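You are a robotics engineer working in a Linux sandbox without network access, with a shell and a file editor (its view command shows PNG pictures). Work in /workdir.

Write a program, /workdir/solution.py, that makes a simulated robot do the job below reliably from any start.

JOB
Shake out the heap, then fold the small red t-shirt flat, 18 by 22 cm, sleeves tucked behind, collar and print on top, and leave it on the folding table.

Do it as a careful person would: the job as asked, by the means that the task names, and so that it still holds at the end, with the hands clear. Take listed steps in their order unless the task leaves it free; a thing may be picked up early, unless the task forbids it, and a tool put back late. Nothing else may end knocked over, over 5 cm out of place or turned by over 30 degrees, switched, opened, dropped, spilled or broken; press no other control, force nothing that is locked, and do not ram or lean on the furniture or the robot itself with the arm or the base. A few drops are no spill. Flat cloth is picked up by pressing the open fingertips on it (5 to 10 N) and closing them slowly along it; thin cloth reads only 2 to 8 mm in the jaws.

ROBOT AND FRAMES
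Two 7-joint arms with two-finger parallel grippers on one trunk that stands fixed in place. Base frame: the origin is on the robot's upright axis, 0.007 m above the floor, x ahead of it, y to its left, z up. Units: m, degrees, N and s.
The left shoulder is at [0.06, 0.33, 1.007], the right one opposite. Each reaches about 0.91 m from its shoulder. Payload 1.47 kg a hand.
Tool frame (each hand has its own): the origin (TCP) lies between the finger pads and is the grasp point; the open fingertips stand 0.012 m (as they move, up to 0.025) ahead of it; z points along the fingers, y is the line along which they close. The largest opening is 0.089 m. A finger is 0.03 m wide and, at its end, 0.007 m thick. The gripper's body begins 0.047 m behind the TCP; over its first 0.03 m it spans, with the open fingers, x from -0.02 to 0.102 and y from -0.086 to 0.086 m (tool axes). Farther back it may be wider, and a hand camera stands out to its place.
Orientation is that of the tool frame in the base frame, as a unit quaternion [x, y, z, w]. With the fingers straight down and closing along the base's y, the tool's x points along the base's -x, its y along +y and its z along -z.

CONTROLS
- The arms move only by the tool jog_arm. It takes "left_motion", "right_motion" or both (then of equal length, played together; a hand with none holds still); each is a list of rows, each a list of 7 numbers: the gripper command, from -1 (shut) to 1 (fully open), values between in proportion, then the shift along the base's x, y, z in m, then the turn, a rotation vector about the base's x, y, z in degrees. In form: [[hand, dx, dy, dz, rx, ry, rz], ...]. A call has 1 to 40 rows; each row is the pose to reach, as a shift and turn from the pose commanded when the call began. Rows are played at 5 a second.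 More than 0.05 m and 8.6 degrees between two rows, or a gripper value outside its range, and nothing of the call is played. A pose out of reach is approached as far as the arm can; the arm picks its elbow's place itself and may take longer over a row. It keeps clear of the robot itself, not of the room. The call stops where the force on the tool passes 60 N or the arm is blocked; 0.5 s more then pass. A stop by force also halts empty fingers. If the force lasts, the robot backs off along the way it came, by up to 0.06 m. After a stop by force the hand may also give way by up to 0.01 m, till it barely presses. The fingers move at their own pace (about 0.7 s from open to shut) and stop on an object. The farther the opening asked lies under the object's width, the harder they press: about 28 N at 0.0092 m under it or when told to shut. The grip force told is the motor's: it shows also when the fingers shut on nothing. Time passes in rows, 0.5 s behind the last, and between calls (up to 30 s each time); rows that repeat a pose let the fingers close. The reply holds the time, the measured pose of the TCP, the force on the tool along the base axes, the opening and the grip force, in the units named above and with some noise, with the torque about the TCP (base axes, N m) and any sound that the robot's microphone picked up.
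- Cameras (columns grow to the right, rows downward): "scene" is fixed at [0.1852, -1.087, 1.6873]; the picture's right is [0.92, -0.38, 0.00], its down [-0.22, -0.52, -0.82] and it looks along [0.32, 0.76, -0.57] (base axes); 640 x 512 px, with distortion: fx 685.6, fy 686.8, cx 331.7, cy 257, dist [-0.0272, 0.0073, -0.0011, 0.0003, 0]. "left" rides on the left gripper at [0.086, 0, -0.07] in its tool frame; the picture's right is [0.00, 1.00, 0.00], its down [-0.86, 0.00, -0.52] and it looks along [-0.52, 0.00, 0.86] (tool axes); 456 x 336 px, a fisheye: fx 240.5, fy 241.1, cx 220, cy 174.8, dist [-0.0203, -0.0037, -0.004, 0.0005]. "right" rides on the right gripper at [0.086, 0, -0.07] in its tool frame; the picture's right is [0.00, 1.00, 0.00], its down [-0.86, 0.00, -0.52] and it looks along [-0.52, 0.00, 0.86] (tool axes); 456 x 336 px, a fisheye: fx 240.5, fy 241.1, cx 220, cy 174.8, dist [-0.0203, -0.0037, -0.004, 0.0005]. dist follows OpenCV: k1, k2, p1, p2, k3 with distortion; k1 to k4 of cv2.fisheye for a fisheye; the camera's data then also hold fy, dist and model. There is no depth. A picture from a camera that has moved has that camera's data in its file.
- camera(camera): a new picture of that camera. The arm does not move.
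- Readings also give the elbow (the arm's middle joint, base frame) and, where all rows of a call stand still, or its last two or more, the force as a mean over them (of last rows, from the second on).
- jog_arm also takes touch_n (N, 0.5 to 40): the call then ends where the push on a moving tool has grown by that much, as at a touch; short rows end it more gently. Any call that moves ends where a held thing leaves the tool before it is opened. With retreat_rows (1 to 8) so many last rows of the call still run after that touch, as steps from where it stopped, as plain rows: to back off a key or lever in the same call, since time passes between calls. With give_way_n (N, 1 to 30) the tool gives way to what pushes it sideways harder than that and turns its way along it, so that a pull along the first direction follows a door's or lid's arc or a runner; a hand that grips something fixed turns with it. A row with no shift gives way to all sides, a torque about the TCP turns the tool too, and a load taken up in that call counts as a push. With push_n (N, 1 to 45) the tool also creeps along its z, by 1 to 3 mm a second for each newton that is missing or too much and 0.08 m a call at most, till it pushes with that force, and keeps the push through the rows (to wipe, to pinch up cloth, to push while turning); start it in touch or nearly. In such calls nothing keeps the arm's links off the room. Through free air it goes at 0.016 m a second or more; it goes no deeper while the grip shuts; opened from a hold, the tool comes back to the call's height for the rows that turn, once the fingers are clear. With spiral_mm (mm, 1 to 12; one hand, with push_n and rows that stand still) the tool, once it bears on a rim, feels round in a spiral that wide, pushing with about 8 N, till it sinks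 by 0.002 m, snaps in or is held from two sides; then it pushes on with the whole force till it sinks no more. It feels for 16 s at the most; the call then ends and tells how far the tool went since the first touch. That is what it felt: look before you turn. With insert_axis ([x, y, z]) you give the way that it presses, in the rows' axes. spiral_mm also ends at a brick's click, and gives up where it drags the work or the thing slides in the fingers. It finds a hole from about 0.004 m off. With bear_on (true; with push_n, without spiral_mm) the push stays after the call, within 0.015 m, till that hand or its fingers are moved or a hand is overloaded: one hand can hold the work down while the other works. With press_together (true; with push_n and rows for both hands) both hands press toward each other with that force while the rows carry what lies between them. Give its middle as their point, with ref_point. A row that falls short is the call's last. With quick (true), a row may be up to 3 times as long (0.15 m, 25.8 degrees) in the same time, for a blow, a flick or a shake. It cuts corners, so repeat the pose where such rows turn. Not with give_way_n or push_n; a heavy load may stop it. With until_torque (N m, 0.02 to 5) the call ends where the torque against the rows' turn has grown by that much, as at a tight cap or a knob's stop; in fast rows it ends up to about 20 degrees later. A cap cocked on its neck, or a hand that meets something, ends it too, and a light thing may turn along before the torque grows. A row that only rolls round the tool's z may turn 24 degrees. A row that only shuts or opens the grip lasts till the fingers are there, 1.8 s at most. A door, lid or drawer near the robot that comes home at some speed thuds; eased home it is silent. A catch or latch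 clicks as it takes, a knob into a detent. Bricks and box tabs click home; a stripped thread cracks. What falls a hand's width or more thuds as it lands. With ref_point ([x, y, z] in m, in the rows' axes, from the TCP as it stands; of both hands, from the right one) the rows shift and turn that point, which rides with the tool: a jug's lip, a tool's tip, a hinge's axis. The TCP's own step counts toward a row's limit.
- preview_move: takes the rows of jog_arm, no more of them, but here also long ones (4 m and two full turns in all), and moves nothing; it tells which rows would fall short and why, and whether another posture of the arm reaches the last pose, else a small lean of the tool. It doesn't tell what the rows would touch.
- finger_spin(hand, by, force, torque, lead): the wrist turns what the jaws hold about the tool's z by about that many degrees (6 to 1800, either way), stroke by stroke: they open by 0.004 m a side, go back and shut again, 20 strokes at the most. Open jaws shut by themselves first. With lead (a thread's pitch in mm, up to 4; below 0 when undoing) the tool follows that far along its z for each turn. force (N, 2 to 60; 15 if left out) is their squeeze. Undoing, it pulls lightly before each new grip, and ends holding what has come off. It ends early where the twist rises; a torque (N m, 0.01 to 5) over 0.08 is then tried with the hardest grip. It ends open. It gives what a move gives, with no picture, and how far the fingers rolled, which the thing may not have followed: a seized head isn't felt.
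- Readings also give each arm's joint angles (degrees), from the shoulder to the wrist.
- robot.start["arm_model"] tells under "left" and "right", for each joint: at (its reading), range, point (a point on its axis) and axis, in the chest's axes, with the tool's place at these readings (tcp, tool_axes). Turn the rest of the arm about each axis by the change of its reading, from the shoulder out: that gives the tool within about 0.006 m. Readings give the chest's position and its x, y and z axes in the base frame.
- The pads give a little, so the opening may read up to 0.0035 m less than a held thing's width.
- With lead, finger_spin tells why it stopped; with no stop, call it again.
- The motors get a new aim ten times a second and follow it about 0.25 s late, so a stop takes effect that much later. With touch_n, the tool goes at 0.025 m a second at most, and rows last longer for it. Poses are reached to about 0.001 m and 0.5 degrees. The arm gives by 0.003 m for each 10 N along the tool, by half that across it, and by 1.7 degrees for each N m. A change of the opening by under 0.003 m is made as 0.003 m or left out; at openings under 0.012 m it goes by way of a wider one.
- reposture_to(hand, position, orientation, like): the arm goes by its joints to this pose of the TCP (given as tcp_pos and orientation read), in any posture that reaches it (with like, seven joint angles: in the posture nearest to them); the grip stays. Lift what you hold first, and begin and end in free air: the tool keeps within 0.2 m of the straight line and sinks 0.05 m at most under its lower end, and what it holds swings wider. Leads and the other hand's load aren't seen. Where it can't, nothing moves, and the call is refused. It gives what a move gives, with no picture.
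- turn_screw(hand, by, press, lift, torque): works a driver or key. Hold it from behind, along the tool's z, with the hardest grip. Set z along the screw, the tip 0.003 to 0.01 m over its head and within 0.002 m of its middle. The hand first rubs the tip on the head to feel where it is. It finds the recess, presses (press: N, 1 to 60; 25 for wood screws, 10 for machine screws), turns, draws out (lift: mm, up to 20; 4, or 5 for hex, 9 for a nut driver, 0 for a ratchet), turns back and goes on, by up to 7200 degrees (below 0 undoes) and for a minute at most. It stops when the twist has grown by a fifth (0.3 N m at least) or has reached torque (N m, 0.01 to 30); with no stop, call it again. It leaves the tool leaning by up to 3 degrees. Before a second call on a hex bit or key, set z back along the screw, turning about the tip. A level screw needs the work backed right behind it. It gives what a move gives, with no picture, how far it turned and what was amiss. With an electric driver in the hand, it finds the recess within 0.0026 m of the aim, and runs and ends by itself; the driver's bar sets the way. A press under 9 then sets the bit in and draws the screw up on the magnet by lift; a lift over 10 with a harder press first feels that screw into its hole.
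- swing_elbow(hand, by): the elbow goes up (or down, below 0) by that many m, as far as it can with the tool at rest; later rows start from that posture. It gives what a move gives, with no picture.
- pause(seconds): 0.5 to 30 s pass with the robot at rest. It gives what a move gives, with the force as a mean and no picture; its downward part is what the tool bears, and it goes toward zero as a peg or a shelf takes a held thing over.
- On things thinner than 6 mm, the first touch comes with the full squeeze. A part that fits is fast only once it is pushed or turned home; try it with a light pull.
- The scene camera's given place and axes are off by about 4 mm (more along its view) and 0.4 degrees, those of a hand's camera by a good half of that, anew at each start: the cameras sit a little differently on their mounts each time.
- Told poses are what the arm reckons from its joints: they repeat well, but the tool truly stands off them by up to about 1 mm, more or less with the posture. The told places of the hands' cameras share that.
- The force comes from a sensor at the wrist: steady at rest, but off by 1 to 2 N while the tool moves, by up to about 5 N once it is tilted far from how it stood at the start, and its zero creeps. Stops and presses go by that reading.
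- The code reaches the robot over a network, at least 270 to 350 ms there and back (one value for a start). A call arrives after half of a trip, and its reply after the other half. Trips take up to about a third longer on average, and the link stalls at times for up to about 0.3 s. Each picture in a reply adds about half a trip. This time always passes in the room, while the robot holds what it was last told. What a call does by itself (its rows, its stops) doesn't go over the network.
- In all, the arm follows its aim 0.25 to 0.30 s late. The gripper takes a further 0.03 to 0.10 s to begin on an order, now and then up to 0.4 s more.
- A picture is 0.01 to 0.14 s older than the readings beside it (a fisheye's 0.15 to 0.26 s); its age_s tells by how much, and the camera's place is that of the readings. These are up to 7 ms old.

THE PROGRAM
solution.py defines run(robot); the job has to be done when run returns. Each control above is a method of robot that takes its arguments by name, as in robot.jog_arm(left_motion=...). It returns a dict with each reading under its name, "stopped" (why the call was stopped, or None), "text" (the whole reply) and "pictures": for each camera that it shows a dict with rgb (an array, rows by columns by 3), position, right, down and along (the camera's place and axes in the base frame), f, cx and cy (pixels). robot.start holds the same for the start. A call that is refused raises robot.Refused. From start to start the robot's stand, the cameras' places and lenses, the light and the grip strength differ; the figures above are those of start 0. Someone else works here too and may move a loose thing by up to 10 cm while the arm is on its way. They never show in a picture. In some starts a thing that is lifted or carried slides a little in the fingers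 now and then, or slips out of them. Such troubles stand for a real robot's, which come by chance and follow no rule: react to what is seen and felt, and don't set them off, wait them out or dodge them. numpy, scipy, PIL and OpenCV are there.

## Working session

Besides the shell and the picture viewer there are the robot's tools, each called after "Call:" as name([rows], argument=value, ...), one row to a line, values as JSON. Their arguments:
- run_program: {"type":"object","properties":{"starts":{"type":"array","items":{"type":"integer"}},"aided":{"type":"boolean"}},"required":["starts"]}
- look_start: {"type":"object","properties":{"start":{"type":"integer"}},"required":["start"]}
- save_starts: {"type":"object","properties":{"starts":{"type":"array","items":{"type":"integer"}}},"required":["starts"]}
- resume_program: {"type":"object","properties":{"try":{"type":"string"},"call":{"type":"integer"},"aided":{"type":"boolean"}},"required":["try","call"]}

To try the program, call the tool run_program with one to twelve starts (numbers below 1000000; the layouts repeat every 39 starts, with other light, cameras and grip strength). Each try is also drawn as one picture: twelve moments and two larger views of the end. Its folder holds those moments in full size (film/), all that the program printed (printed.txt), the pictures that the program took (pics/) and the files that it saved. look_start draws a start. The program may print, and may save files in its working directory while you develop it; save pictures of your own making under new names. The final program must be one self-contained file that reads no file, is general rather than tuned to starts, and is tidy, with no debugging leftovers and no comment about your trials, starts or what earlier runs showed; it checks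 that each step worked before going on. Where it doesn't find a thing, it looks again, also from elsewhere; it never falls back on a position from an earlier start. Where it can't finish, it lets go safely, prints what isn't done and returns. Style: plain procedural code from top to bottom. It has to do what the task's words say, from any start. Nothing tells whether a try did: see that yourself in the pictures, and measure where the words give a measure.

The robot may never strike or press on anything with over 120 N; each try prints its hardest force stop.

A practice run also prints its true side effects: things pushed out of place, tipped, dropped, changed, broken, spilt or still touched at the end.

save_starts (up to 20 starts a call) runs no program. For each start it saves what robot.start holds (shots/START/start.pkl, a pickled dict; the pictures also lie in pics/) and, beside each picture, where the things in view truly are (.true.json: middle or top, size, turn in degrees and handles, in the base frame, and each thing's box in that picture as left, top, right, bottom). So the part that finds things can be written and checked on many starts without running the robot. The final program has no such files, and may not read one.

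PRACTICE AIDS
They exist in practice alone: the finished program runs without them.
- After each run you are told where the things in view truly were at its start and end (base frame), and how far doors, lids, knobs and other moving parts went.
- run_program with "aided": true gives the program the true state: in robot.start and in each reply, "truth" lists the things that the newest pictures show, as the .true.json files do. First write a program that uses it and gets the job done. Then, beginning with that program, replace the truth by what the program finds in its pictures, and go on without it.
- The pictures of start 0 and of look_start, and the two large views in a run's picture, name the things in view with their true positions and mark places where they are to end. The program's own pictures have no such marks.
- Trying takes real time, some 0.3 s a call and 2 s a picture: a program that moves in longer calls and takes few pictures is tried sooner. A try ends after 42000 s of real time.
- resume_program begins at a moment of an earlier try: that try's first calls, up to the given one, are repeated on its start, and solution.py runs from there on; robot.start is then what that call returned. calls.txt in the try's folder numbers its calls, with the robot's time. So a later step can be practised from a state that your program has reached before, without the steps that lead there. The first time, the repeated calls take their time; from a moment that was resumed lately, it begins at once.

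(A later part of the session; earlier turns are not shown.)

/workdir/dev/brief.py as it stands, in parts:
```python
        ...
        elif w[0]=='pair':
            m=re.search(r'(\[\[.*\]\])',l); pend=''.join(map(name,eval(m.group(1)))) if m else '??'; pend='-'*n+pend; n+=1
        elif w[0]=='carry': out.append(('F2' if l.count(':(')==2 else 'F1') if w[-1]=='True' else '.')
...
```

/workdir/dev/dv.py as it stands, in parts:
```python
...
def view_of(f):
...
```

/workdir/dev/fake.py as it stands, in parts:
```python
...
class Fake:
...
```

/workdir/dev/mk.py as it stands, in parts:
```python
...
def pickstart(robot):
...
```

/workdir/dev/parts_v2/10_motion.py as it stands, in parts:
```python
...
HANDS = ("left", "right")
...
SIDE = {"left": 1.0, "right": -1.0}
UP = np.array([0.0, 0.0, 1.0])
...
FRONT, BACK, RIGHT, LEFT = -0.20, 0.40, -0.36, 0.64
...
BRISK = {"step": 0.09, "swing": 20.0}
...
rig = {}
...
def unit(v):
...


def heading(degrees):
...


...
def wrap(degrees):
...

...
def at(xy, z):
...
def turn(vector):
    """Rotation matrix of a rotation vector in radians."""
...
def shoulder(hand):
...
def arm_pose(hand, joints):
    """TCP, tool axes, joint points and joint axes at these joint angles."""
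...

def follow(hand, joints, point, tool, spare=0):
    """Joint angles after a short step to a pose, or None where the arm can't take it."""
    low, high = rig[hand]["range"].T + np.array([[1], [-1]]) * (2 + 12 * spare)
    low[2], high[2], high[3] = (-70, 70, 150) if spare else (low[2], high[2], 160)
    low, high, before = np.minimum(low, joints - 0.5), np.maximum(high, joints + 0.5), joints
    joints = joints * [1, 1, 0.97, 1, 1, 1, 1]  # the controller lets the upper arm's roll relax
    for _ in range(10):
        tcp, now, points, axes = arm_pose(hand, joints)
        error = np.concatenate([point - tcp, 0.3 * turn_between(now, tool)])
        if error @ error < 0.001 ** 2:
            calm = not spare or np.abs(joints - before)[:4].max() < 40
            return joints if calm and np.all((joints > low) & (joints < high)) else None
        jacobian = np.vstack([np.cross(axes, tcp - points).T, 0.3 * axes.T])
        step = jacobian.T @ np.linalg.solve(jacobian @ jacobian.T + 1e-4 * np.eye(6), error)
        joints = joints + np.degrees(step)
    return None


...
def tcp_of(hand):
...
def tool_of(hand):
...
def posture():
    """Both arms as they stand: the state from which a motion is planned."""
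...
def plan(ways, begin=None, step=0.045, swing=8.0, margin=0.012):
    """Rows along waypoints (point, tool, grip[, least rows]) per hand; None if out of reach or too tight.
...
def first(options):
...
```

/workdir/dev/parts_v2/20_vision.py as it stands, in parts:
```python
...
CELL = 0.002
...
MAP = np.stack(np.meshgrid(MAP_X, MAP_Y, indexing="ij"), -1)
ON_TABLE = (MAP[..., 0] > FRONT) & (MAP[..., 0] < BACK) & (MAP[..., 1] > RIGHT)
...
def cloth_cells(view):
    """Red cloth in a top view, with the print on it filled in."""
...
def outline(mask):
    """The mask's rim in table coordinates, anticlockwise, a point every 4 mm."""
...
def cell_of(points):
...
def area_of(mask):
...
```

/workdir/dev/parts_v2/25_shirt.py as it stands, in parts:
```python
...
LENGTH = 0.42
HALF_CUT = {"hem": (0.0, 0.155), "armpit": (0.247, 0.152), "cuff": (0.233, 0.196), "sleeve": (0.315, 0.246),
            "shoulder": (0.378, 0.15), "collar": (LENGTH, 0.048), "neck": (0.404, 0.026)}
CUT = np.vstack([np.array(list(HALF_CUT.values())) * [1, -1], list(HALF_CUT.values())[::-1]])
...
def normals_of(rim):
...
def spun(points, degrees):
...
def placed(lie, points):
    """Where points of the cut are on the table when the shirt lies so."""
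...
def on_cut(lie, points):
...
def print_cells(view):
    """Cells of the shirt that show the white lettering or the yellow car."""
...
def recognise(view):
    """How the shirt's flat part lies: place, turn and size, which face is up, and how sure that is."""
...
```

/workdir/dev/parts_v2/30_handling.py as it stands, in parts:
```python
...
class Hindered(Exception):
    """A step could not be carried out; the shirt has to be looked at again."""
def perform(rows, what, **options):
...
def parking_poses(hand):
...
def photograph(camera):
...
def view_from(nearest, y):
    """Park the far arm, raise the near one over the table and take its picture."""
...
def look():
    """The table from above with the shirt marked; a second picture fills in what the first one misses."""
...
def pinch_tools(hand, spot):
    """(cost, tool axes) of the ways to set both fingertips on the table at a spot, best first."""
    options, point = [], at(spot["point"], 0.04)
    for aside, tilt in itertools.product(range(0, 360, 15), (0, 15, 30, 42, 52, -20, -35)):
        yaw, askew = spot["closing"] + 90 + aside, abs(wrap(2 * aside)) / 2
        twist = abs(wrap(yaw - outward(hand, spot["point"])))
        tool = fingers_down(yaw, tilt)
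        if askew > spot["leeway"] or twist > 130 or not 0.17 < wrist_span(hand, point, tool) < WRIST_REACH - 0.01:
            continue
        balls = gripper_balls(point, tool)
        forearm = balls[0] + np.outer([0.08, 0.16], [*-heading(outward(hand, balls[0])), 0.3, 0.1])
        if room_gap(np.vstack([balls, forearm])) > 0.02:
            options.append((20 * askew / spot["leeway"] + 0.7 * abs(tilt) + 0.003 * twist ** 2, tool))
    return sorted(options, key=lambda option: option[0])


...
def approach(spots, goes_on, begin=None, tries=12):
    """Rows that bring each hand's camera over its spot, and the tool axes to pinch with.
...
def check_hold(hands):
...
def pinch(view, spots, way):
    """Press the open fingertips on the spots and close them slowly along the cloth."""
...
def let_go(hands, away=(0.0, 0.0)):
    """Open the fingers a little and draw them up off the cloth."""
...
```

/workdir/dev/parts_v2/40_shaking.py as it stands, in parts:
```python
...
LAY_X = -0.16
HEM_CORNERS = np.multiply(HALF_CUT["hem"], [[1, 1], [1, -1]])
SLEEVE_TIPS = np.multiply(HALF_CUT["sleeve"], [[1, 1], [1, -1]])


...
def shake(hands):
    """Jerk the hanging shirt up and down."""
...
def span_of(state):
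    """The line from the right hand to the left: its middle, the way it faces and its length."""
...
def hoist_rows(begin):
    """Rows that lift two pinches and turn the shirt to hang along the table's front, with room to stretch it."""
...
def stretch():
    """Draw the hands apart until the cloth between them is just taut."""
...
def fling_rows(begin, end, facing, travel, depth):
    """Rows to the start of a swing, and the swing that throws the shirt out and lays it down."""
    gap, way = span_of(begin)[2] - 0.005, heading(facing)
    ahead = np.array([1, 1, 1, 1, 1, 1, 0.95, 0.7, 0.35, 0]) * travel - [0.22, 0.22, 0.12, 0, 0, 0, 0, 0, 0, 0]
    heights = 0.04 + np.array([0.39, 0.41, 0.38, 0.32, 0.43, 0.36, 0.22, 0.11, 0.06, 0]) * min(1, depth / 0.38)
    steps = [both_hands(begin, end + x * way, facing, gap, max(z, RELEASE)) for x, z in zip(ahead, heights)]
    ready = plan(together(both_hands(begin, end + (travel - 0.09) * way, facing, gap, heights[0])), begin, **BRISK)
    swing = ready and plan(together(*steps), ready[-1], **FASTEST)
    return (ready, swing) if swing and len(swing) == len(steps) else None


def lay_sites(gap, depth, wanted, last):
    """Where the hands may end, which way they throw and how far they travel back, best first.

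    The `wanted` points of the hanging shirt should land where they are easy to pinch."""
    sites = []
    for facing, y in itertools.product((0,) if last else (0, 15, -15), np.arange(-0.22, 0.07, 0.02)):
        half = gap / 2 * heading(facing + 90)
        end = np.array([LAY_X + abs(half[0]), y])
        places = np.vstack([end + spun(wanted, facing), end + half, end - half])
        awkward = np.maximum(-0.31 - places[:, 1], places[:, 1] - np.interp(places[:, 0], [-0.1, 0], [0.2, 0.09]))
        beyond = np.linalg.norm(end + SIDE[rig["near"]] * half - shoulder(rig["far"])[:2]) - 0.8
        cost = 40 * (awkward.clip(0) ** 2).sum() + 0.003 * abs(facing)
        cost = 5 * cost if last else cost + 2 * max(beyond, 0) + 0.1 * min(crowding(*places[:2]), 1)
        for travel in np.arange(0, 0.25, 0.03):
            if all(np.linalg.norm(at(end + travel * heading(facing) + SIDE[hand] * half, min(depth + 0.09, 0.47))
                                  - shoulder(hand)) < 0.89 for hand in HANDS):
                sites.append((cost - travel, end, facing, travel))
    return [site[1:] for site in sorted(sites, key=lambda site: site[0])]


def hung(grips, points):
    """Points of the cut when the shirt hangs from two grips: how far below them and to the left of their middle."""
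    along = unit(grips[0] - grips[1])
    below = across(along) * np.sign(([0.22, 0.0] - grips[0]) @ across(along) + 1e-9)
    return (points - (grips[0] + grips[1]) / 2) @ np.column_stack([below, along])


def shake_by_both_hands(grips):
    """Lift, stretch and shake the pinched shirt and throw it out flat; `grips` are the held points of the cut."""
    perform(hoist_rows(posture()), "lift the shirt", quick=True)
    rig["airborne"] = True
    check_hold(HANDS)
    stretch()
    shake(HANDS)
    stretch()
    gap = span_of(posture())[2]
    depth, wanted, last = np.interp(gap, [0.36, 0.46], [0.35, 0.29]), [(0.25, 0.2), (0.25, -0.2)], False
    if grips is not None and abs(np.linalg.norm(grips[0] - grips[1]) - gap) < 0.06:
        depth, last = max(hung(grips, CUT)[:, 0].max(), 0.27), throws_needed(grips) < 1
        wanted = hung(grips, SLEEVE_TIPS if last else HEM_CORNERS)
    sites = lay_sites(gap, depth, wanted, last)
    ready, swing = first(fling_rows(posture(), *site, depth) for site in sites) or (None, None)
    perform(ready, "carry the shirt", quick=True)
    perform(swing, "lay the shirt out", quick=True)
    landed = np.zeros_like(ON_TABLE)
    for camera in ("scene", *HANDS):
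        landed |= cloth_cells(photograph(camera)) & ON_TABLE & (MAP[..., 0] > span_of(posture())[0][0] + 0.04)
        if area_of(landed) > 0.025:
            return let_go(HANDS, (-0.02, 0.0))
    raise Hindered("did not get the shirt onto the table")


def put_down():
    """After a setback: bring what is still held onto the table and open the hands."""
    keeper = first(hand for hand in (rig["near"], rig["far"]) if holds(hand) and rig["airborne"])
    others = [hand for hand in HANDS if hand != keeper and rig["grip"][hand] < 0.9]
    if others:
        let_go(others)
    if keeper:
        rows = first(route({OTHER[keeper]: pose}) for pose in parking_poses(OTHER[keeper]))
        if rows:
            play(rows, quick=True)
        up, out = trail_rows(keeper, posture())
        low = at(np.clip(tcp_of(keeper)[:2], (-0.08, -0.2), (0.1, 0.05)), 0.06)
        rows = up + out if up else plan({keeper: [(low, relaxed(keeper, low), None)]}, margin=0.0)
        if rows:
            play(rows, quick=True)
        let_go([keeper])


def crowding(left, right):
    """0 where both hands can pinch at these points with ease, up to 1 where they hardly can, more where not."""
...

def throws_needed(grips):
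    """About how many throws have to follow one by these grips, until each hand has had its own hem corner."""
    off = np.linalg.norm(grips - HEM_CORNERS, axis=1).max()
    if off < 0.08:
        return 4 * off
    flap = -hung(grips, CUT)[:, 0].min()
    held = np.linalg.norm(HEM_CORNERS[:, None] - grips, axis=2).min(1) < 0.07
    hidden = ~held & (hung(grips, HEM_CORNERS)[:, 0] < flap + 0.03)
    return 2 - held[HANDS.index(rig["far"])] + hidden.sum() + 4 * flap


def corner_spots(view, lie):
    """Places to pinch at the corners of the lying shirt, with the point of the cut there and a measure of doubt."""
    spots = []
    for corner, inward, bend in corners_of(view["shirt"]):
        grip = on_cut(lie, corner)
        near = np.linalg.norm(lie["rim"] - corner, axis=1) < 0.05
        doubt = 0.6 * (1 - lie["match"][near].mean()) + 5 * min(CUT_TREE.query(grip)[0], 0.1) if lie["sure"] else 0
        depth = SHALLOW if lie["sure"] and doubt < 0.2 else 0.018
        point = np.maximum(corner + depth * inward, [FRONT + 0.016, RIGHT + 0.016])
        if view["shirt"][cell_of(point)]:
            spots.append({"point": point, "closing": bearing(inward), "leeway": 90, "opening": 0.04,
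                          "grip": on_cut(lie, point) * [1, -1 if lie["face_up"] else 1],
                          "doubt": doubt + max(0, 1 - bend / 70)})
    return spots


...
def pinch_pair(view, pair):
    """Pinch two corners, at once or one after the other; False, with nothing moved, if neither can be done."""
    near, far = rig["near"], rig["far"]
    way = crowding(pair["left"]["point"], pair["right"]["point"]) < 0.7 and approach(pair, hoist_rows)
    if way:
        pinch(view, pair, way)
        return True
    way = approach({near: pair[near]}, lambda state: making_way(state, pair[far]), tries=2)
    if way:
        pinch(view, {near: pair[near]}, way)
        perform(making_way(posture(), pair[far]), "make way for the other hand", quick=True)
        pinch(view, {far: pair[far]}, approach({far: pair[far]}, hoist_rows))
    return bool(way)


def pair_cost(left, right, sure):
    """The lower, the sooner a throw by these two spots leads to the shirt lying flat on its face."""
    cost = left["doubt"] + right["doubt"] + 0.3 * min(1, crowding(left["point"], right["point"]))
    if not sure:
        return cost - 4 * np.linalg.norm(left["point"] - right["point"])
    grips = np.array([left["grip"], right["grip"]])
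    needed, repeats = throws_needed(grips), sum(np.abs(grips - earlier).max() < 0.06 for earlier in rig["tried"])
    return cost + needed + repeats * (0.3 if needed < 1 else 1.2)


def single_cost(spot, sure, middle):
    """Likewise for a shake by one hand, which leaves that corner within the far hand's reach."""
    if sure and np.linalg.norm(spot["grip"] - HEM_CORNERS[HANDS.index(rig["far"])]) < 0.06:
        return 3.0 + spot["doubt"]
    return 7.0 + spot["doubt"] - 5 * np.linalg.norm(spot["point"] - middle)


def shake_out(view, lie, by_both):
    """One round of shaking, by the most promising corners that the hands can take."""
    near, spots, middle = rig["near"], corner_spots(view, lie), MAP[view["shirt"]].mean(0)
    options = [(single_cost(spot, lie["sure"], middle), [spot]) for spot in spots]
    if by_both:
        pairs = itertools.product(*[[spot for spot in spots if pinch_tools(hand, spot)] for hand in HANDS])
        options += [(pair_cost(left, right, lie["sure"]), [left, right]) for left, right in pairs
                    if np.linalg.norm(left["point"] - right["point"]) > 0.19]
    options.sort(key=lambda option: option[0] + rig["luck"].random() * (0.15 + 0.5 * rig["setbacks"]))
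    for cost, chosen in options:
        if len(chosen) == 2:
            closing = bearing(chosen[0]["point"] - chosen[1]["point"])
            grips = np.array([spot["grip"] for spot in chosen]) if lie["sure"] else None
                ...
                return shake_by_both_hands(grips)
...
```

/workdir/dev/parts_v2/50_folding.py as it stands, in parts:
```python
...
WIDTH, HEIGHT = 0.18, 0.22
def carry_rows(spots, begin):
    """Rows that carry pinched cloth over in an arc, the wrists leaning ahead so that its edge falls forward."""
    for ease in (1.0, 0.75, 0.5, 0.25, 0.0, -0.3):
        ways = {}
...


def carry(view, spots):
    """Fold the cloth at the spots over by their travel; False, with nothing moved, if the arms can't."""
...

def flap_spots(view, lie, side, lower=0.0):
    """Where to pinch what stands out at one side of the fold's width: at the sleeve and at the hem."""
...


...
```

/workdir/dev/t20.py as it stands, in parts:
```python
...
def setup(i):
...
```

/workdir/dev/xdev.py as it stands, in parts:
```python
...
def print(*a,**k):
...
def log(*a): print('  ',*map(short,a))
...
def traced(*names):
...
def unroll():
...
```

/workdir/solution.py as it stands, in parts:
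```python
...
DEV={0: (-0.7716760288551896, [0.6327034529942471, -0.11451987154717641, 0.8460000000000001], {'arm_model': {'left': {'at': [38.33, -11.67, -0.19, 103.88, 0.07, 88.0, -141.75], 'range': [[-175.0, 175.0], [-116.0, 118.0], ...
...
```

```bash
cd /workdir/dev; cat > t21.py <<'E'
from tops import *
out=[]
for f in sorted(glob.glob('../runs/016_start*/s*_scene_*')):
    v=view_of(f)
    if max(tcp_of(h)[2] for h in HANDS)>0.1: continue
    x=span_of(posture())[0][0]; C=cloth_cells(v); a=area_of(C&ON_TABLE&(MAP[...,0]>x+0.03)); b=area_of(C&(MAP[...,0]<FRONT-0.02))
    n=int(f.split('/s')[-1][:3]); L=C
    if a<0.03:
        for g in glob.glob(f.rsplit('/',1)[0]+f'/s{n+1:03d}_near*')+glob.glob(f.rsplit('/',1)[0]+f'/s{n+2:03d}_near*'):
            v=view_of(g)
            if max(tcp_of(h)[2] for h in HANDS)<0.1: L=L|cloth_cells(v)
    out.append((round(area_of(L&ON_TABLE&(MAP[...,0]>x+0.03)),3).item(),round(a,3).item(),round(b,3).item(),f.split('start')[-1][:7]))
print(sorted(out)[:16],len(out))
E
python3 t21.py; cat t6.py; grep -h -A2 "carry" ../runs/016_start{6,10,11}/log.txt | cut -c1-170 | grep -v "^--"
```

```text
[(0.009, 0.0, 0.0, '0/s012_'), (0.015, 0.0, 0.0, '9/s006_'), (0.019, 0.015, 0.0, '7/s006_'), (0.026, 0.0, 0.0, '8/s006_'), (0.027, 0.012, 0.0, '0/s006_'), (0.03, 0.03, 0.0, '6/s012_'), (0.031, 0.017, 0.0, '8/s025_'), (0.031, 0.02, 0.0, '7/s027_'), (0.034, 0.0, 0.0, '5/s012_'), (0.034, 0.016, 0.0, '8/s016_'), (0.036, 0.0, 0.0, '5/s006_'), (0.036, 0.024, 0.0, '6/s006_'), (0.037, 0.0, 0.0, '5/s029_'), (0.038, 0.038, 0.0, '8/s021_'), (0.039, 0.039, 0.001, '11/s006'), (0.04, 0.04, 0.0, '7/s012_')] 59
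from dv import *
ims=[]
for f in sys.argv[1:]:
    v=view_of(f); im=draw(v,None)
    im=cv2.resize(im,None,fx=3,fy=3,interpolation=cv2.INTER_CUBIC)
    for x in np.arange(-0.25,0.3,0.05):
        for y in np.arange(-0.35,0.25,0.05):
            c=tuple(3*np.array(px((x,y)))+1); cv2.drawMarker(im,c,(255,0,0) if abs(x)>1e-6 or abs(y)>1e-6 else (0,255,0),0,7,1)
    ims.append(im[3*90:3*330,3*220:3*490])
tile(ims,2,810)
   carry {left:([0.118, -0.313] [0.002, 0.21]) right:([-0.15, -0.254] [0.001, 0.099])} True
234s/2427 pinch l[0.114, -0.32, 0.03]w3.6 r[-0.153, -0.253, 0.031]w7.6
   ease 1.000 ((179 30) (-136 15))
   carry {left:([0.129, 0.083] [-0.001, -0.204]) right:([-0.184, 0.03] [-0.0, -0.093])} True
265s/2665 pinch l[0.129, 0.081, 0.028]w2.3 r[-0.185, 0.03, 0.029]w6.9
   ease 1.000 ((-105 15) (-90 15))
   carry {left:([0.113, -0.019] [-0.0, -0.03])} True
296s/2920 pinch l[0.112, -0.025, 0.029]w7.6
   ease 1.000 ((-165 0))
   carry {left:([0.155, -0.3] [0.002, 0.144]) right:([-0.171, -0.269] [0.001, 0.09])} True
231s/2287 pinch l[0.158, -0.302, 0.031]w3.6 r[-0.177, -0.271, 0.028]w3.2
   ease 1.000 ((-121 30) (-91 0))
   carry {left:([0.127, 0.013] [-0.002, -0.113]) right:([-0.155, 0.004] [-0.001, -0.085])} True
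254s/2441 pinch l[0.126, 0.011, 0.029]w3.6 r[-0.16, 0.003, 0.03]w2.9
   ease 1.000 ((-91 0) (-91 15))
   carry {left:([0.226, -0.141] [-0.398, 0.007])} True
277s/2573 pinch l[0.23, -0.14, 0.03]w2.5
   ease 1.000 ((-91 30))
   carry {right:([0.14, 0.089] [0.001, -0.203])} True
239s/2544 pinch r[0.14, 0.087, 0.03]w2.8
   ease 1.000 ((-90 15))
   carry {right:([0.149, -0.248] [-0.014, 0.129])} True
266s/2751 pinch r[0.15, -0.243, 0.029]w5.9
   ease 1.000 ((-84 0))
   carry {right:([-0.155, 0.025] [0.01, -0.094])} True
283s/2850 pinch r[-0.153, 0.026, 0.028]w3.7
   ease 1.000 ((-69 0))
   carry {right:([-0.18, -0.221] [-0.003, 0.028])} True
304s/2978 pinch r[-0.173, -0.217, 0.031]w6.5
   ease 1.000 ((-84 20))
```

```bash
cd /workdir/dev; python3 - <<'E'
import re
def sub(f,a,b):
    s=open(f).read(); assert s.count(a)==1,(f,a,s.count(a)); open(f,'w').write(s.replace(a,b))
f='parts/10_motion.py'
sub(f,'''    low[2], high[2], high[3] = (-70, 70, 150) if spare else (low[2], high[2], 160)
''','''    low[2], high[2], high[3] = (-70, 70, 150) if spare else (-85, 85, 160)
''')
sub(f,'''            calm = not spare or np.abs(joints - before)[:4].max() < 40
''','''            calm = whirl(joints) < max(55 - 10 * spare, whirl(before)) and np.abs(joints - before)[:4].max() < 45
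''')
sub(f,'''def follow(hand''','''def whirl(joints):
    """Grows as the shoulder nears the posture in which it would spin round."""
    return abs(joints[2]) - 1.2 * abs(joints[1])


def follow(hand''')
f='parts/40_shaking.py'
sub(f,"max(z, RELEASE))","z)")
sub(f,"SHALLOW if","0.008 if")
s=open(f).read()
a=s.index('def lay_sites'); b=s.index('def hung')
s=s[:a]+'''def lay_sites(gap, depth, wanted, last):
    """Where the hands may end, which way they throw and how far they travel back, best first.

    The `wanted` points of the hanging shirt should land where they are easy to pinch, and what the
    near hand holds should land within the far hand's reach, above all in the `last` throw."""
    sites = []
    for facing, y in itertools.product((0,) if last else (0, 15, -15), np.arange(-0.22, 0.07, 0.01)):
        half = gap / 2 * heading(facing + 90)
        end = np.array([LAY_X + abs(half[0]), y])
        places = np.vstack([end + spun(wanted, facing), end + half, end - half])
        awkward = np.maximum(-0.3 - places[:, 1], places[:, 1] - np.interp(places[:, 0], [-0.1, 0], [0.2, 0.09]))
        beyond = np.linalg.norm(end + SIDE[rig["near"]] * half - shoulder(rig["far"])[:2]) - 0.8
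        cost = 40 * (awkward.clip(0) ** 2).sum() + 0.003 * abs(facing) + 2 * max(beyond, 0)
        if last:
            cost += 100 * max(beyond - 0.025, 0) + 0.1 * abs(y + 0.08)
        else:
            cost += 0.1 * min(crowding(*places[:2]), 1)
        for travel in np.arange(0, 0.25, 0.03):
            if all(np.linalg.norm(at(end + travel * heading(facing) + SIDE[hand] * half, min(depth + 0.09, 0.47))
                                  - shoulder(hand)) < 0.89 for hand in HANDS):
                sites.append((cost - travel, end, facing, travel))
    return [site[1:] for site in sorted(sites, key=lambda site: site[0])]


'''+s[b:]
a=s.index('def shake_by_both_hands'); b=s.index('def put_down')
s=s[:a]+'''def shake_by_both_hands(grips, last=False):
    """Lift, stretch and shake the pinched shirt and throw it out flat; `grips` are the held points of the cut."""
    perform(hoist_rows(posture()), "lift the shirt", quick=True)
    rig["airborne"] = True
    check_hold(HANDS)
    stretch()
    shake(HANDS)
    stretch()
    gap = span_of(posture())[2]
    depth, wanted = np.interp(gap, [0.36, 0.46], [0.35, 0.29]), [(0.25, 0.2), (0.25, -0.2)]
    if grips is not None and (last or abs(np.linalg.norm(grips[0] - grips[1]) - gap) < 0.06):
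        depth, wanted = max(hung(grips, CUT)[:, 0].max(), 0.27), hung(grips, HEM_CORNERS)
        if last:
            wanted = hung(grips, np.vstack([HEM_CORNERS, grips * [1, -1]]))
    sites = lay_sites(gap, depth, wanted, last)
    ready, swing = first(fling_rows(posture(), *site, depth) for site in sites) or (None, None)
    perform(ready, "carry the shirt", quick=True)
    perform(swing, "lay the shirt out", quick=True)
    log("laid", gap, span_of(swing[3])[0] - span_of(swing[-1])[0], span_of(swing[-1])[:2])
    landed = np.zeros_like(ON_TABLE)
    for camera in ("scene", *HANDS):
        landed |= cloth_cells(photograph(camera)) & ON_TABLE & (MAP[..., 0] > span_of(posture())[0][0] + 0.03)
        if area_of(landed) > 0.006:
            return let_go(HANDS, (-0.02, 0.0))
    raise Hindered("did not get the shirt onto the table")


'''+s[b:]
a=s.index('def throws_needed'); b=s.index('def corner_spots')
s=s[:a]+'''def throws_needed(grips):
    """About how many throws have to follow one by these grips, until the shirt has been thrown by its hem."""
    distances = np.linalg.norm(HEM_CORNERS[:, None] - grips, axis=2).min(1)
    if distances.max() < 0.08:
        return 4 * distances.max()
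    flap, held = -hung(grips, CUT)[:, 0].min(), distances < 0.07
    hidden = ~held & (hung(grips, HEM_CORNERS)[:, 0] < flap + 0.03)
    return 2 - held.any() + hidden.sum() + 4 * flap


'''+s[b:]
s=s.replace('SLEEVE_TIPS = np.multiply(HALF_CUT["sleeve"], [[1, 1], [1, -1]])\n','')
a=s.index('def single_cost'); b=s.index('def shake_out')
s=s[:a]+s[b:]
s=s.replace('''    options = [(single_cost(spot, lie["sure"], middle), [spot]) for spot in spots]''','''    options = [(7 + spot["doubt"] - 5 * np.linalg.norm(spot["point"] - middle), [spot]) for spot in spots]''')
s=s.replace("leads to the shirt lying flat on its face","leads to the shirt lying flat")
open(f,'w').write(s)
sub('parts/40_shaking.py','''        pinch(view, {far: pair[far]}, approach({far: pair[far]}, hoist_rows))''','''        pinch(view, {far: pair[far]}, approach({far: pair[far]}, hoist_rows))''')
f='parts/50_folding.py'
s=open(f).read()
s=s[:s.index('def flap_spots')]+'''def measured(lie, points):
    """How far points lie from the hem toward the collar, and to the left of the shirt's middle line."""
    return spun(points - lie["hem"], -lie["angle"]).T


def flap_spots(view, lie, side, inner=0.0):
    """Where to pinch what stands out at one side of the fold's width: at the sleeve and at the hem.

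    With `inner`, the spots keep that far from the shirt's ends."""
    rim = outline(view["shirt"])
    along, aside = measured(lie, rim)
    outward_way = side * heading(lie["angle"] + 90)
    spots = []
    for part, slant in (((along > 0.22) & (along < LENGTH - inner), -0.2), ((along < 0.16) & (along > inner - 0.05), 0.15)):
        tip = np.argmax(np.where(part, side * aside - slant * along, -1))
        excess = side * aside[tip] - WIDTH / 2
        inward = unit(MAP[view["shirt"] & (np.linalg.norm(MAP - rim[tip], axis=-1) < 0.04)].mean(0) - rim[tip])
        point = np.maximum(rim[tip] + 0.01 * inward, [FRONT + 0.016, RIGHT + 0.016])
        reach = (point - lie["hem"]) @ outward_way - WIDTH / 2
        if excess > 0.018:
            spots.append({"point": point, "closing": lie["angle"] + 90, "leeway": 90, "opening": 0.035,
                          "excess": excess, "travel": -max(2 * reach - 0.004, excess + 0.01) * outward_way,
                          "apex": 0.01 + 0.5 * reach, "lean": 45, "layers": 0.012})
    return spots


def fold_side(view, lie, side):
    """Fold a side in with both hands, or else its widest part with one."""
    for inner in (0.0, 0.09, 0.13):
        spots = sorted(flap_spots(view, lie, side, inner), key=lambda spot: -spot["excess"])
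        options = [dict(zip(HANDS, pair)) for pair in itertools.permutations(spots, 2)
                   if crowding(pair[0]["point"], pair[1]["point"]) < 1]
        options += [{hand: spot} for spot in spots for hand in (rig["near"], rig["far"])]
        if any(carry(view, option) for option in options):
            return
    raise Hindered("could not reach the shirt's side")


def crease_ends(view, lie, side, aside):
    """Spots for both hands at the ends of a line from hem to shoulder, so that the shirt will land on its face."""
    stations = np.arange(-0.03, 0.45, CELL)
    line = lie["hem"] + spun(np.column_stack([stations, np.full_like(stations, side * aside)]), lie["angle"])
    line = line[view["shirt"][cell_of(line)] & (line > [FRONT + 0.004, RIGHT + 0.004]).all(1)]
    if len(line) * CELL < 0.34:
        return None
    ends = [line[6], line[-8]][::side if lie["face_up"] else -side]
    return {hand: {"point": point, "closing": lie["angle"] + 90, "leeway": 45, "opening": 0.035,
                   "grip": on_cut(lie, point) * [1, -1 if lie["face_up"] else 1]} for hand, point in zip(HANDS, ends)}


def side_to_begin(view, lie):
    """The side of the shirt that lies flat enough, and within reach, to be folded first; None if neither does."""
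    marks = np.array([(0.06, 0.154), (0.13, 0.153), (0.2, 0.152), (0.395, 0.11), (0.41, 0.07), (0.0, 0.09)])
    sides = []
    for side in (1, -1):
        pair = crease_ends(view, lie, side, WIDTH / 2)
        off = cKDTree(lie["rim"]).query(placed(lie, marks * [1, side]))[0]
        log("side", side, (1000 * off).round().astype(int).tolist().__repr__(), pair and crowding(pair["left"]["point"], pair["right"]["point"]))
        if pair and np.all(off < [0.02, 0.016, 0.016, 0.014, 0.014, 0.04]):
            sides.append((crowding(pair["left"]["point"], pair["right"]["point"]), side))
    flat = lie["sure"] and area_of(view["shirt"]) > 0.1
    return min(sides)[1] if flat and sides and min(sides)[0] < 1 else None


def lay_by_crease(view, lie, side, aside):
    """Hang the shirt from its first crease and lay it on its face with that crease along the table's front.

    Returns how it should lie then, or None where the hands can't take it."""
    pair = crease_ends(view, lie, side, aside)
    log("pair", 0, pair and (pair["left"]["point"], pair["right"]["point"]), "crease")
    if not pair or not pinch_pair(view, pair):
        return None
    shake_by_both_hands(np.array([spot["grip"] for spot in pair.values()]), last=True)
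    side = 1 if pair["left"]["grip"][0] > pair["right"]["grip"][0] else -1
    return {"angle": 90 * side, "side": side}


def creased_lie(view, earlier):
    """How the shirt lies once a side is folded in, found from its straight crease and its collar."""
    rim, side, best = outline(view["shirt"]), earlier["side"], []
    for angle in earlier["angle"] + np.arange(-30, 30.1, 0.5):
        outward_way = side * heading(angle + 90)
        offsets = rim[normals_of(rim) @ outward_way > 0.9] @ outward_way
        if len(offsets):
            votes = np.exp(-((offsets[:, None] - offsets) / 0.008) ** 2).sum(1)
            best.append((votes.max(), angle, offsets[votes.argmax()]))
    votes, angle, offset = max(best)
    hem = spun([(rim @ heading(angle)).max() - LENGTH, side * (offset - WIDTH / 2)], angle)
    return {"hem": hem, "angle": angle, "size": 1.0, "side": side, "face_up": False, "crease": 0.004 * votes}


def fold_in_half(view, lie):
    """Carry both shoulders over to the hem."""
    rim, way = outline(view["shirt"]), heading(lie["angle"])
    along, aside = measured(lie, rim)
    points = []
    for side in (1, -1):
        corner = np.argmax(along + 0.8 * side * aside)
        points.append(rim[corner] - spun([NECK_DEPTH, side * 0.012], lie["angle"]))
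    travel = 2 * (measured(lie, np.array(points))[0].mean() - LENGTH + HEIGHT) - 0.005
    spots = [{"point": np.maximum(point, [FRONT + 0.016, RIGHT + 0.016]), "closing": lie["angle"] + CLOSING, "leeway": 75,
              "opening": 0.035, "travel": -travel * way, "apex": APEX, "lean": LEAN, "layers": 0.015} for point in points]
    spots.sort(key=lambda spot: spot["point"] @ (shoulder("right") - shoulder("left"))[:2])
    if not any(carry(view, dict(zip(HANDS, pair))) for pair in (spots, spots[::-1])):
        raise Hindered("could not reach the shoulders")
'''
open(f,'w').write(s)
E
cat > e12.py <<'E'
traced('pinch','stretch','let_go')
def run(robot):
    global NECK_DEPTH,APEX,LEAN,CLOSING
    pickstart(robot); k=list(DEV).index(NO)
    NECK_DEPTH=(0.006,0.012)[k%2]; APEX=(0.14,0.09)[k//2%2]; LEAN=45; CLOSING=(0,0,90)[k%3]
    log('variant',NO,dict(nd=NECK_DEPTH,ap=APEX,cl=CLOSING))
    try: main()
    except Exception:
        import traceback; print(traceback.format_exc())
def main():
    unroll(); shaken=False; lie=None; step='shake'; folds=0
    while rig['now']['t']<330:
        try:
            v=look(); rig['airborne']=False
            if area_of(v['shirt'])<0.005: return print('GONE')
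            if step=='shake':
                lie=recognise(v)
                log('lie',lie['score'],lie['sure'],'up' if lie['face_up'] else 'down',wrap(lie['angle']),lie['size'],'area',area_of(v['shirt']))
                side=shaken and side_to_begin(v,lie)
                if side and not lie['face_up']:
                    fold_side(v,lie,side); step='carry'; lie['side']=side; folds=0
                else:
                    new=side and lay_by_crease(v,lie,side,WIDTH/2+0.003)
                    if new: lie,step,folds=new,'narrow',0
                    elif rig['now']['t']>225: return
                    else: shake_out(v,lie,shaken); shaken=True
            elif step=='carry':
                E=[s['excess'] for s in flap_spots(v,lie,lie['side'])]; log('excess',E); folds+=1
                al,asd=measured(lie,outline(v['shirt']))
                if (lie['side']*asd)[(al<0.06)|(al>0.38)].max()>WIDTH/2+0.03 and E and folds<3: fold_side(v,lie,lie['side'])
                else:
                    c=creased_lie(v,lie); log('crease',c)
                    lie=lay_by_crease(v,c,lie['side'],WIDTH/2-0.01); step='narrow' if lie else 'shake'; folds=0
            elif step=='narrow':
                lie=creased_lie(v,lie); log('crease',lie); folds+=1
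                E={s:[sp['excess'] for sp in flap_spots(v,lie,s)] for s in(1,-1)}; side=max(E,key=lambda s:max(E[s],default=0)); log('excess',E)
                if E[side] and folds<4: fold_side(v,lie,side)
                else: fold_in_half(v,lie); step='inspect'
            else:
                photograph('scene'); P=MAP[v['shirt']]; log('rect',np.array(cv2.minAreaRect(P.astype('f4'))[1]),area_of(print_cells(v))*1e4); return
            rig['setbacks']=0
        except Hindered as e:
            log('HINDERED',str(e),rig.get('why')); rig['setbacks']+=1
            if rig['setbacks']>4: return
            if rig['airborne']: step='shake'
            try: put_down()
            except Hindered as e: log('HINDERED again',str(e),rig.get('why'))
E
sed -i "s/if m else '??'/if m else 'CREASE' if 'crease' in l else '??'/" brief.py
python3 mk.py e12.py $(seq 0 38); time ./wt.sh 0 1 2 3 4 5 6 7 8 9 10 11 20 36
```

```text
0 120s |.18 |.43 HrNl |.66 HlHr |.92 CREASE |.78 F1 |.5 F2 |.26 rect [0.218, 0.184] 85.800
1 143s |.21 |.43 HlNr |.64 HlHr |.91 F2 |.71 CREASEs |.79 F2 |.49 F2 |.26 rect [0.218, 0.188] 67.200
2 118s |.14 |.28 ?? |.59 ---?lTl |.79 CREASE |.75 F1 |.49 F2 |.26 rect [0.184, 0.22] 56.640
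3 154s |.16 |.23 ?? |.61 TrHr |.86 HlHr |.86 F2 |.68 CREASE |.75 F1 |.48 F2 |.25 rect [0.218, 0.186] 65.240
4 176s |.25 |.37 ?? |.63 NlHl |.81 HlHrs |.95 F2 |.74 CREASE |.82 F1 |.51 F2 |.26 rect [0.218, 0.192] 65.800
5 149s |.16 |.45 -?? |.67 F1 |.46 |.46 Hr?l |.94 F1 |.72 CREASE |.8 F1 |.5 F2 |.26 rect [0.184, 0.218] 61.280
6 164s |.28 |.42 ??s |.68 TrHr |.91 HlHr |.91 . . F1 |.66 CREASE |.74 F1 |.5 F2 |.26 rect [0.186, 0.218] 42.480
7 236s |.21 |.43 HrNl |.66 HlHr |.92 ----HrNr |.79 HrHl |.92 HrHl |.92 -HrHl |.92 -HrHl |.92 -HrHl |.92 ---HrHl |.92 ---HrHl |.92
8 149s |.19 |.21 ?? |.61 ClHl |.89 HrHl |.89 CREASEs |.75 F1 |.48 F2 |.25 rect [0.218, 0.184] 51.440
9 125s |.21 |.42 ?lHl |.71 F2 |.53 CREASEs |.82 F1 |.5 F2 |.26 rect [0.218, 0.194] 83.520
10 224s |.18 |.43 ?? |.78 HrTr |.96 |.96 . F1 |.73 |.73 |.73 |.73 CREASEs |.46 NrHls |.67 . . F1 |.47 |.47 Hr?l |.96 CREASE |.79 F1 |.51 F2 |.26 rect [0.186, 0.218] 50.000
11 107s |.2 |.42 ??s |.69 CREASE |.73 F1 |.48 F2 |.26 rect [0.186, 0.218] 55.160
20 189s |.22 |.42 ?? |.71 HlTl |.88 HlHr |.88 . F1 |.68 |.68 HlNl |.75 HlHr |.88 . F1 |.69 CREASE |.77 . . . . . . . . . . . . !<could not reach the shirt's side (right room [0.049, 0.138, 0.232])> |.77 . . . . . . . . . . . . !<could not reach the shirt's side (right room [0.049, 0.138, 0.232])> |.77 . . . . . . . . . . . . !<could not reach the shirt's side (right room [0.049, 0.138, 0.232])> |.77 . . !<could not reach the shoulders (right room [0.156, -0.022, 0.156])> |.77 . . !<could not reach the shoulders (right room [0.156, -0.022, 0.156])>
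36 142s |.18 |.35 ?? |.62 -HrNr |.75 -HrHl |.87 CREASE |.73 F1 |.49 F2 |.26 rect [0.218, 0.186] 79.240
real	1m28.483s
user	2m33.038s
sys	0m3.504s
```

```bash
cd /workdir/dev; grep -v "stretch\|let_go" /tmp/fake/w_start7/log.txt | sed -n 18,32p | cut -c1-170; echo; grep -v "stretch\|let_go" /tmp/fake/w_start20/log.txt | sed -n 22,68p | cut -c1-170;
```

```text
   pair 0.128 [-0.164, 0.212] [0.102, 0.086] [[0.007, 0.147], [0.008, -0.147]]
52s/2 pinch l[-0.164, 0.214, 0.041]w3.0 r[0.102, 0.088, 0.041]w3.0
   laid 0.332 [0.15, 0.0] ([-0.16, 0.05] 0.000)
  reposture left [-10.2, -39.4, 33.6, 122.2, 20.6, 92.0, -22.8] [ 40. -30.   0. 123.   0.  87.  -0.] 67.5
    -> [40.2, -30.2, 0.2, 123.3, 0.1, 87.0, -0.1] 67.5 None
== s011 68s 0.92
   lie 1.400 True up 0.071 0.999 area 0.130
   side 1 [1, 2, 1, 2, 1, 1] 1.267
   side -1 [2, 1, 2, 1, 1, 1] 5.957
   pair 0.109 [-0.155, 0.21] [-0.154, -0.085] [[0.007, -0.147], [0.008, 0.149]]
   pair 0.709 [-0.154, -0.085] [-0.155, 0.21] [[0.008, 0.149], [0.007, -0.147]]
   pair 1.276 [-0.154, -0.085] [0.15, -0.172] [[0.008, 0.149], [0.312, 0.235]]
   pair 1.434 [-0.154, -0.085] [0.081, -0.13] [[0.008, 0.149], [0.244, 0.193]]
   pair 2.144 [-0.155, 0.21] [0.248, 0.113] [[0.007, -0.147], [0.411, -0.049]]
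74s/11 pinch l[-0.157, 0.212, 0.041]w3.0 r[0.25, 0.115, 0.046]w3.0

   lie 1.819 True up -88.490 0.978 area 0.134
   side 1 [1, 2, 2, 1, 2, 1] 3.779
   side -1 [2, 1, 2, 1, 1, 2] 4.204
   pair 0.227 [-0.071, 0.105] [0.217, 0.111] [[0.007, 0.147], [0.008, -0.146]]
74s/3 pinch l[-0.071, 0.107, 0.046]w3.0 r[0.219, 0.113, 0.045]w3.0
   laid 0.328 [0.15, 0.0] ([-0.16, 0.05] 0.000)
  reposture left [-2.8, -38.0, 31.7, 122.7, 18.9, 90.9, -20.9] [ 45. -30.  -0. 124.  -0.  87.   0.] 89.5
    -> [44.7, -30.3, -0.3, 123.6, -0.2, 86.7, 0.2] 89.5 None
== s015 90s 0.88
   lie 1.027 True down 0.089 0.980 area 0.124
   side 1 [2, 0, 1, 1, 1, 1] 4.515
   side -1 [1, 1, 2, 1, 2, 1] 0.649
   carry {left:([-0.149, -0.076] [-0.0, 0.104]) right:([0.144, -0.159] [-0.0, 0.271])} (arms [-0.24, 0.045, 0.232])
   carry {right:([0.144, -0.159] [-0.0, 0.271])} True
96s/5 pinch r[0.146, -0.159, 0.041]w3.0
   ease 0.000 ((-90 0))
== s017 104s 0.68
   excess ()
   crease {hem:[-0.172, 0.071] angle:-0.911 size:1.000 side:-1 face_up:False crease:0.382}
   pair 0 ([-0.149, -0.009] [0.221, -0.015]) crease
== s018 105s 0.68
   lie 0.487 True down -0.051 0.982 area 0.094
   side 1 [2, 0, 1, 1, 2, 1] 4.515
   side -1 [63, 60, 60, 17, 1, 4] None
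   pair 2.149 [-0.153, 0.213] [0.24, 0.117] [[0.01, 0.148], [0.41, 0.05]]
112s/9 pinch l[-0.155, 0.215, 0.041]w3.0 r[0.242, 0.119, 0.046]w3.0
   laid 0.446 [0.18, 0.0] ([-0.16, -0.05] 0.000)
== s022 126s 0.75
   lie 1.066 True up -103.766 0.980 area 0.114
   side 1 [1, 1, 2, 1, 1, 2] 1.896
   side -1 [1, 15, 30, 36, 4, 1] None
   pair 0.481 [-0.159, 0.168] [0.119, 0.1] [[0.007, 0.146], [0.007, -0.147]]
133s/10 pinch l[-0.161, 0.17, 0.041]w3.0 r[0.121, 0.102, 0.041]w3.0
   laid 0.329 [0.15, 0.0] ([-0.16, 0.05] 0.000)
== s026 148s 0.88
   lie 1.027 True down 0.436 0.980 area 0.124
   side 1 [1, 1, 1, 2, 1, 2] 4.503
   side -1 [1, 0, 2, 1, 0, 2] 0.651
   carry {left:([-0.147, -0.074] [-0.001, 0.102]) right:([0.146, -0.158] [-0.002, 0.273])} (arms [-0.231, 0.039, 0.232])
   carry {right:([0.146, -0.158] [-0.002, 0.273])} True
154s/12 pinch r[0.148, -0.158, 0.041]w3.0
   ease 0.000 ((-90 0))
== s028 162s 0.69
   excess ()
   crease {hem:[-0.172, 0.071] angle:359.436 size:1.000 side:-1 face_up:False crease:0.376}
   pair 0 ([-0.149, -0.009] [0.217, -0.013]) crease
169s/13 pinch l[-0.151, -0.009, 0.044]w3.0 r[0.219, -0.013, 0.045]w3.0
```

```bash
cd /workdir/dev; grep -v "stretch\|let_go" /tmp/fake/w_start20/log.txt | sed -n 69,86p | cut -c1-170; tail -5 /tmp/fake/w_start20/log.txt
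```

```text
   laid 0.407 [0.12, 0.0] ([-0.16, 0.07] 0.000)
  reposture left [1.4, -36.6, 29.2, 122.9, 16.9, 90.0, -18.7] [ 45. -30.  -0. 124.  -0.  87.   0.] 183.8
    -> [44.7, -30.3, -0.3, 123.6, -0.2, 86.7, 0.2] 183.8 None
== s032 184s 0.77
   crease {hem:[-0.09, 0.287] angle:-90.000 size:1.000 side:-1 face_up:False crease:0.372}
   excess {1:(0.182 0.094) -1:()}
   carry {right:([0.173, -0.028] [-0.341, -0.0])} (right reach [-0.148, -0.028, 0.082])
   carry {left:([0.173, -0.028] [-0.341, -0.0])} (right reach [-0.148, -0.028, 0.082])
   carry {right:([0.085, 0.188] [-0.166, -0.0])} (right room [0.049, 0.138, 0.232])
   carry {left:([0.085, 0.188] [-0.166, -0.0])} (right room [0.049, 0.138, 0.232])
   carry {right:([0.173, -0.028] [-0.341, -0.0])} (right reach [-0.148, -0.028, 0.082])
   carry {left:([0.173, -0.028] [-0.341, -0.0])} (right reach [-0.148, -0.028, 0.082])
   carry {right:([0.085, 0.188] [-0.166, -0.0])} (right room [0.049, 0.138, 0.232])
   carry {left:([0.085, 0.188] [-0.166, -0.0])} (right room [0.049, 0.138, 0.232])
   carry {right:([0.159, -0.006] [-0.315, -0.0])} (right reach [0.122, -0.016, 0.197])
   carry {left:([0.159, -0.006] [-0.315, -0.0])} (right reach [0.122, -0.016, 0.197])
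   carry {right:([0.085, 0.188] [-0.166, -0.0])} (right room [0.049, 0.138, 0.232])
   carry {left:([0.085, 0.188] [-0.166, -0.0])} (right room [0.049, 0.138, 0.232])
   crease {hem:[-0.09, 0.287] angle:-90.000 size:1.000 side:-1 face_up:False crease:0.372}
   excess {1:(0.182 0.094) -1:()}
   carry {left:([-0.165, -0.095] [-0.0, 0.293]) right:([0.165, -0.03] [-0.0, 0.293])} (right room [0.156, -0.022, 0.156])
   carry {left:([0.165, -0.03] [-0.0, 0.293]) right:([-0.165, -0.095] [-0.0, 0.293])} (right room [0.156, -0.022, 0.156])
   HINDERED could not reach the shoulders (right room [0.156, -0.022, 0.156])
```

```bash
cd /workdir/dev; sed -i 's/for ease in (1.0, 0.75, 0.5, 0.25, 0.0, -0.3):/for ease in (1.0, 0.7, 0.35, 0.0, -0.35, -0.8):/' parts/50_folding.py; sed -i 's/(0, 15, 30, 42, 52, -20, -35)/(0, 15, 30, 42, 52, 60, -20, -35)/' parts/30_handling.py; cat > t22.py <<'E'
from t20 import *
from fake import Fake
log=lambda *a:None
def ready(i):
    setup(i); r=Fake(i); rig.update(robot=r,now=dict(r.r))
    for h in HANDS:
        q=np.array(rig['now'][h+'_joint angles']); ax=arm_pose(h,q)[3][6]
        perform(first(plan({h:[(0.5*(p+tcp_of(h)),turn(-ax*np.radians(q[6])*0.45)@tool_of(h),None),(p,M,None)]},**BRISK) for p,M,_ in parking_poses(h) for p in [p+0.08*UP]),'unroll',quick=True)
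    view_from(FRONT-0.03,-0.07)
def can(spots):
    w=approach(spots,lambda s:carry_rows(spots,s)); return f"{rig['ease']:.1f}" if w else '-'
def sp(p,tr,apex,cl,lee=90): return dict(point=np.array(p),closing=cl,leeway=lee,opening=0.035,travel=np.array(tr),apex=apex,lean=45,layers=0.013)
if __name__=='__main__':
  for i in map(int,sys.argv[2:]):
    ready(i); n,f=rig['near'],rig['far']; s=SIDE[f]; x=float(sys.argv[1]); out=[]
    for y in (np.arange(-0.29,-0.1,0.03) if s>0 else np.arange(0.04,0.2,0.04)):
        out.append(f"{y:.2f}({np.linalg.norm([x+.012,y]-shoulder(f)[:2]):.2f}):"+'/'.join([can({n:sp((x+.326,y+s*0.08),(-.29,0),.085,0)}),can({n:sp((x+.237,y+s*0.375),(-.11,0),.04,0)}),can({n:sp((x+.237,y+s*0.29),(-.11,0),.04,0)}),can({f:sp((x+.012,y),(0,s*.375),.11,90,75),n:sp((x+.168,y),(0,s*.375),.11,90,75)})]))
    print(i,' '.join(out),flush=True)
E
export OMP_NUM_THREADS=1; time (python3 t22.py -0.18 7 20 0 9 & python3 t22.py -0.18 2 11 3 36 5; wait)
```

```text
7 -0.29(0.94):-0.3/0.0/0.0/- -0.26(0.92):-0.8/0.0/0.0/- -0.23(0.90):-0.8/-0.3/0.0/- -0.20(0.88):-0.8/-/0.3/- -0.17(0.86):-0.8/-/0.0/- -0.14(0.84):-0.8/-/0.3/- -0.11(0.82):-0.3/-/-/-
2 -0.29(0.85):-0.3/1.0/1.0/- -0.26(0.83):-0.3/1.0/1.0/-0.3 -0.23(0.82):-0.3/1.0/1.0/0.0 -0.20(0.81):-0.3/-/1.0/-0.8 -0.17(0.80):0.0/-/1.0/-0.8 -0.14(0.79):0.0/-/0.3/- -0.11(0.78):0.3/-/-/-
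20 -0.29(0.93):-0.8/0.0/-0.3/- -0.26(0.91):-0.8/-0.3/-0.3/- -0.23(0.89):-0.8/0.0/0.0/- -0.20(0.87):-0.8/-/0.0/- -0.17(0.85):-0.8/-/-0.3/- -0.14(0.83):-0.8/-/0.0/- -0.11(0.81):-0.8/-/-/-
11 -0.29(0.79):-0.3/1.0/1.0/1.0 -0.26(0.78):-0.3/1.0/1.0/-0.3 -0.23(0.77):0.0/1.0/1.0/-0.3 -0.20(0.76):0.0/-/1.0/-0.8 -0.17(0.75):0.3/-/1.0/- -0.14(0.74):1.0/-/0.3/- -0.11(0.73):1.0/-/-/-
0 -0.29(0.83):0.3/1.0/1.0/0.3 -0.26(0.81):0.3/1.0/1.0/0.0 -0.23(0.78):0.3/0.7/1.0/0.3 -0.20(0.76):0.3/-/1.0/-0.3 -0.17(0.73):0.3/-/1.0/0.0 -0.14(0.71):0.3/-/1.0/-0.8 -0.11(0.68):0.3/-/-/-
3 0.04(0.73):0.0/1.0/1.0/1.0 0.08(0.74):-0.3/1.0/1.0/0.7 0.12(0.75):-0.3/1.0/1.0/1.0 0.16(0.77):-0.8/1.0/1.0/-
36 0.04(0.69):0.0/1.0/1.0/1.0 0.08(0.70):-0.3/1.0/1.0/1.0 0.12(0.72):-0.3/1.0/1.0/0.3 0.16(0.73):-0.8/1.0/1.0/-0.3
9 -0.29(0.87):0.3/1.0/1.0/- -0.26(0.85):0.3/1.0/1.0/1.0 -0.23(0.82):0.3/0.7/1.0/0.0 -0.20(0.80):0.3/-/1.0/-0.8 -0.17(0.77):0.3/-/1.0/- -0.14(0.75):0.3/-/1.0/-0.8 -0.11(0.73):0.3/-/-/-
5 0.04(0.69):1.0/0.7/1.0/0.3 0.08(0.70):1.0/0.7/1.0/0.7 0.12(0.71):0.3/1.0/1.0/0.3 0.16(0.73):0.0/1.0/1.0/-
real	0m28.065s
user	0m52.894s
sys	0m0.168s
```

```bash
cd /workdir/dev; sed -e "s/s=SIDE\[f\]/s=-SIDE[f]/" -e "s/np.arange(0.04,0.2,0.04)/np.arange(0.05,0.25,0.03)/" t22.py > t23.py; export OMP_NUM_THREADS=1; time (python3 t23.py -0.18 7 20 0 9 & python3 t23.py -0.18 2 11 3 36 5; wait)
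```

```text
2 0.05(0.75):0.3/0.0/0.0/- 0.08(0.74):0.3/0.0/0.0/- 0.11(0.74):1.0/0.0/0.0/0.0 0.14(0.74):1.0/0.0/0.0/-0.8 0.17(0.74):1.0/0.0/0.3/-0.8 0.20(0.75):1.0/0.0/0.3/-0.3 0.23(0.75):0.3/0.0/0.7/-
7 0.05(0.73):-0.3/0.0/0.0/- 0.08(0.71):-0.3/0.0/0.0/- 0.11(0.70):-0.3/0.0/0.0/- 0.14(0.69):-0.3/0.0/0.0/- 0.17(0.68):-0.3/0.0/0.0/- 0.20(0.67):-0.8/0.0/0.0/- 0.23(0.66):-0.8/0.0/0.0/-
11 0.05(0.72):1.0/-0.3/0.0/-0.8 0.08(0.72):1.0/0.0/0.0/-0.8 0.11(0.72):1.0/0.0/0.0/-0.3 0.14(0.72):1.0/0.0/0.3/-0.3 0.17(0.73):1.0/0.0/0.7/-0.3 0.20(0.73):1.0/0.0/1.0/-0.3 0.23(0.74):0.0/0.3/1.0/-
20 0.05(0.72):-0.8/0.0/-0.3/- 0.08(0.71):-0.8/0.0/-0.3/- 0.11(0.70):-0.8/0.0/-0.3/- 0.14(0.68):-0.8/-0.3/-0.3/- 0.17(0.67):-0.3/-0.3/-0.3/- 0.20(0.66):-0.8/-0.3/-0.3/- 0.23(0.66):-0.8/-0.3/-0.3/-
3 -0.29(0.72):1.0/0.0/0.3/-0.3 -0.26(0.72):1.0/-0.3/0.0/-0.3 -0.23(0.71):1.0/-0.3/0.0/0.0 -0.20(0.71):1.0/-/0.0/-0.8 -0.17(0.71):1.0/-/-0.3/-0.8 -0.14(0.71):0.3/-/-0.3/- -0.11(0.71):0.0/-/-/-
0 0.05(0.56):0.3/1.0/0.7/- 0.08(0.54):1.0/1.0/0.7/0.3 0.11(0.52):0.7/0.7/0.7/0.0 0.14(0.51):0.7/0.7/1.0/0.0 0.17(0.49):0.7/0.7/1.0/- 0.20(0.47):0.7/1.0/1.0/- 0.23(0.46):0.3/1.0/1.0/-
9 0.05(0.61):0.3/1.0/0.7/- 0.08(0.60):0.3/1.0/0.7/0.0 0.11(0.58):1.0/1.0/0.7/0.3 0.14(0.56):0.7/0.7/1.0/0.0 0.17(0.54):0.7/0.7/1.0/- 0.20(0.53):1.0/1.0/1.0/0.0 0.23(0.52):0.3/1.0/1.0/-
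36 -0.29(0.69):1.0/-0.3/0.0/0.0 -0.26(0.68):1.0/-0.3/0.0/-0.3 -0.23(0.68):1.0/-0.3/0.0/-0.3 -0.20(0.67):1.0/-/-0.3/-0.8 -0.17(0.67):1.0/-/-0.3/-0.8 -0.14(0.67):0.3/-/0.3/- -0.11(0.67):0.0/-/-/-
5 -0.29(0.67):0.7/0.3/1.0/0.3 -0.26(0.66):1.0/0.3/1.0/-0.3 -0.23(0.66):1.0/0.3/1.0/-0.3 -0.20(0.66):1.0/-/0.3/-0.3 -0.17(0.65):1.0/-/0.3/- -0.14(0.65):1.0/-/0.3/- -0.11(0.66):1.0/-/-/-
real	0m39.808s
user	1m10.252s
sys	0m0.148s
```

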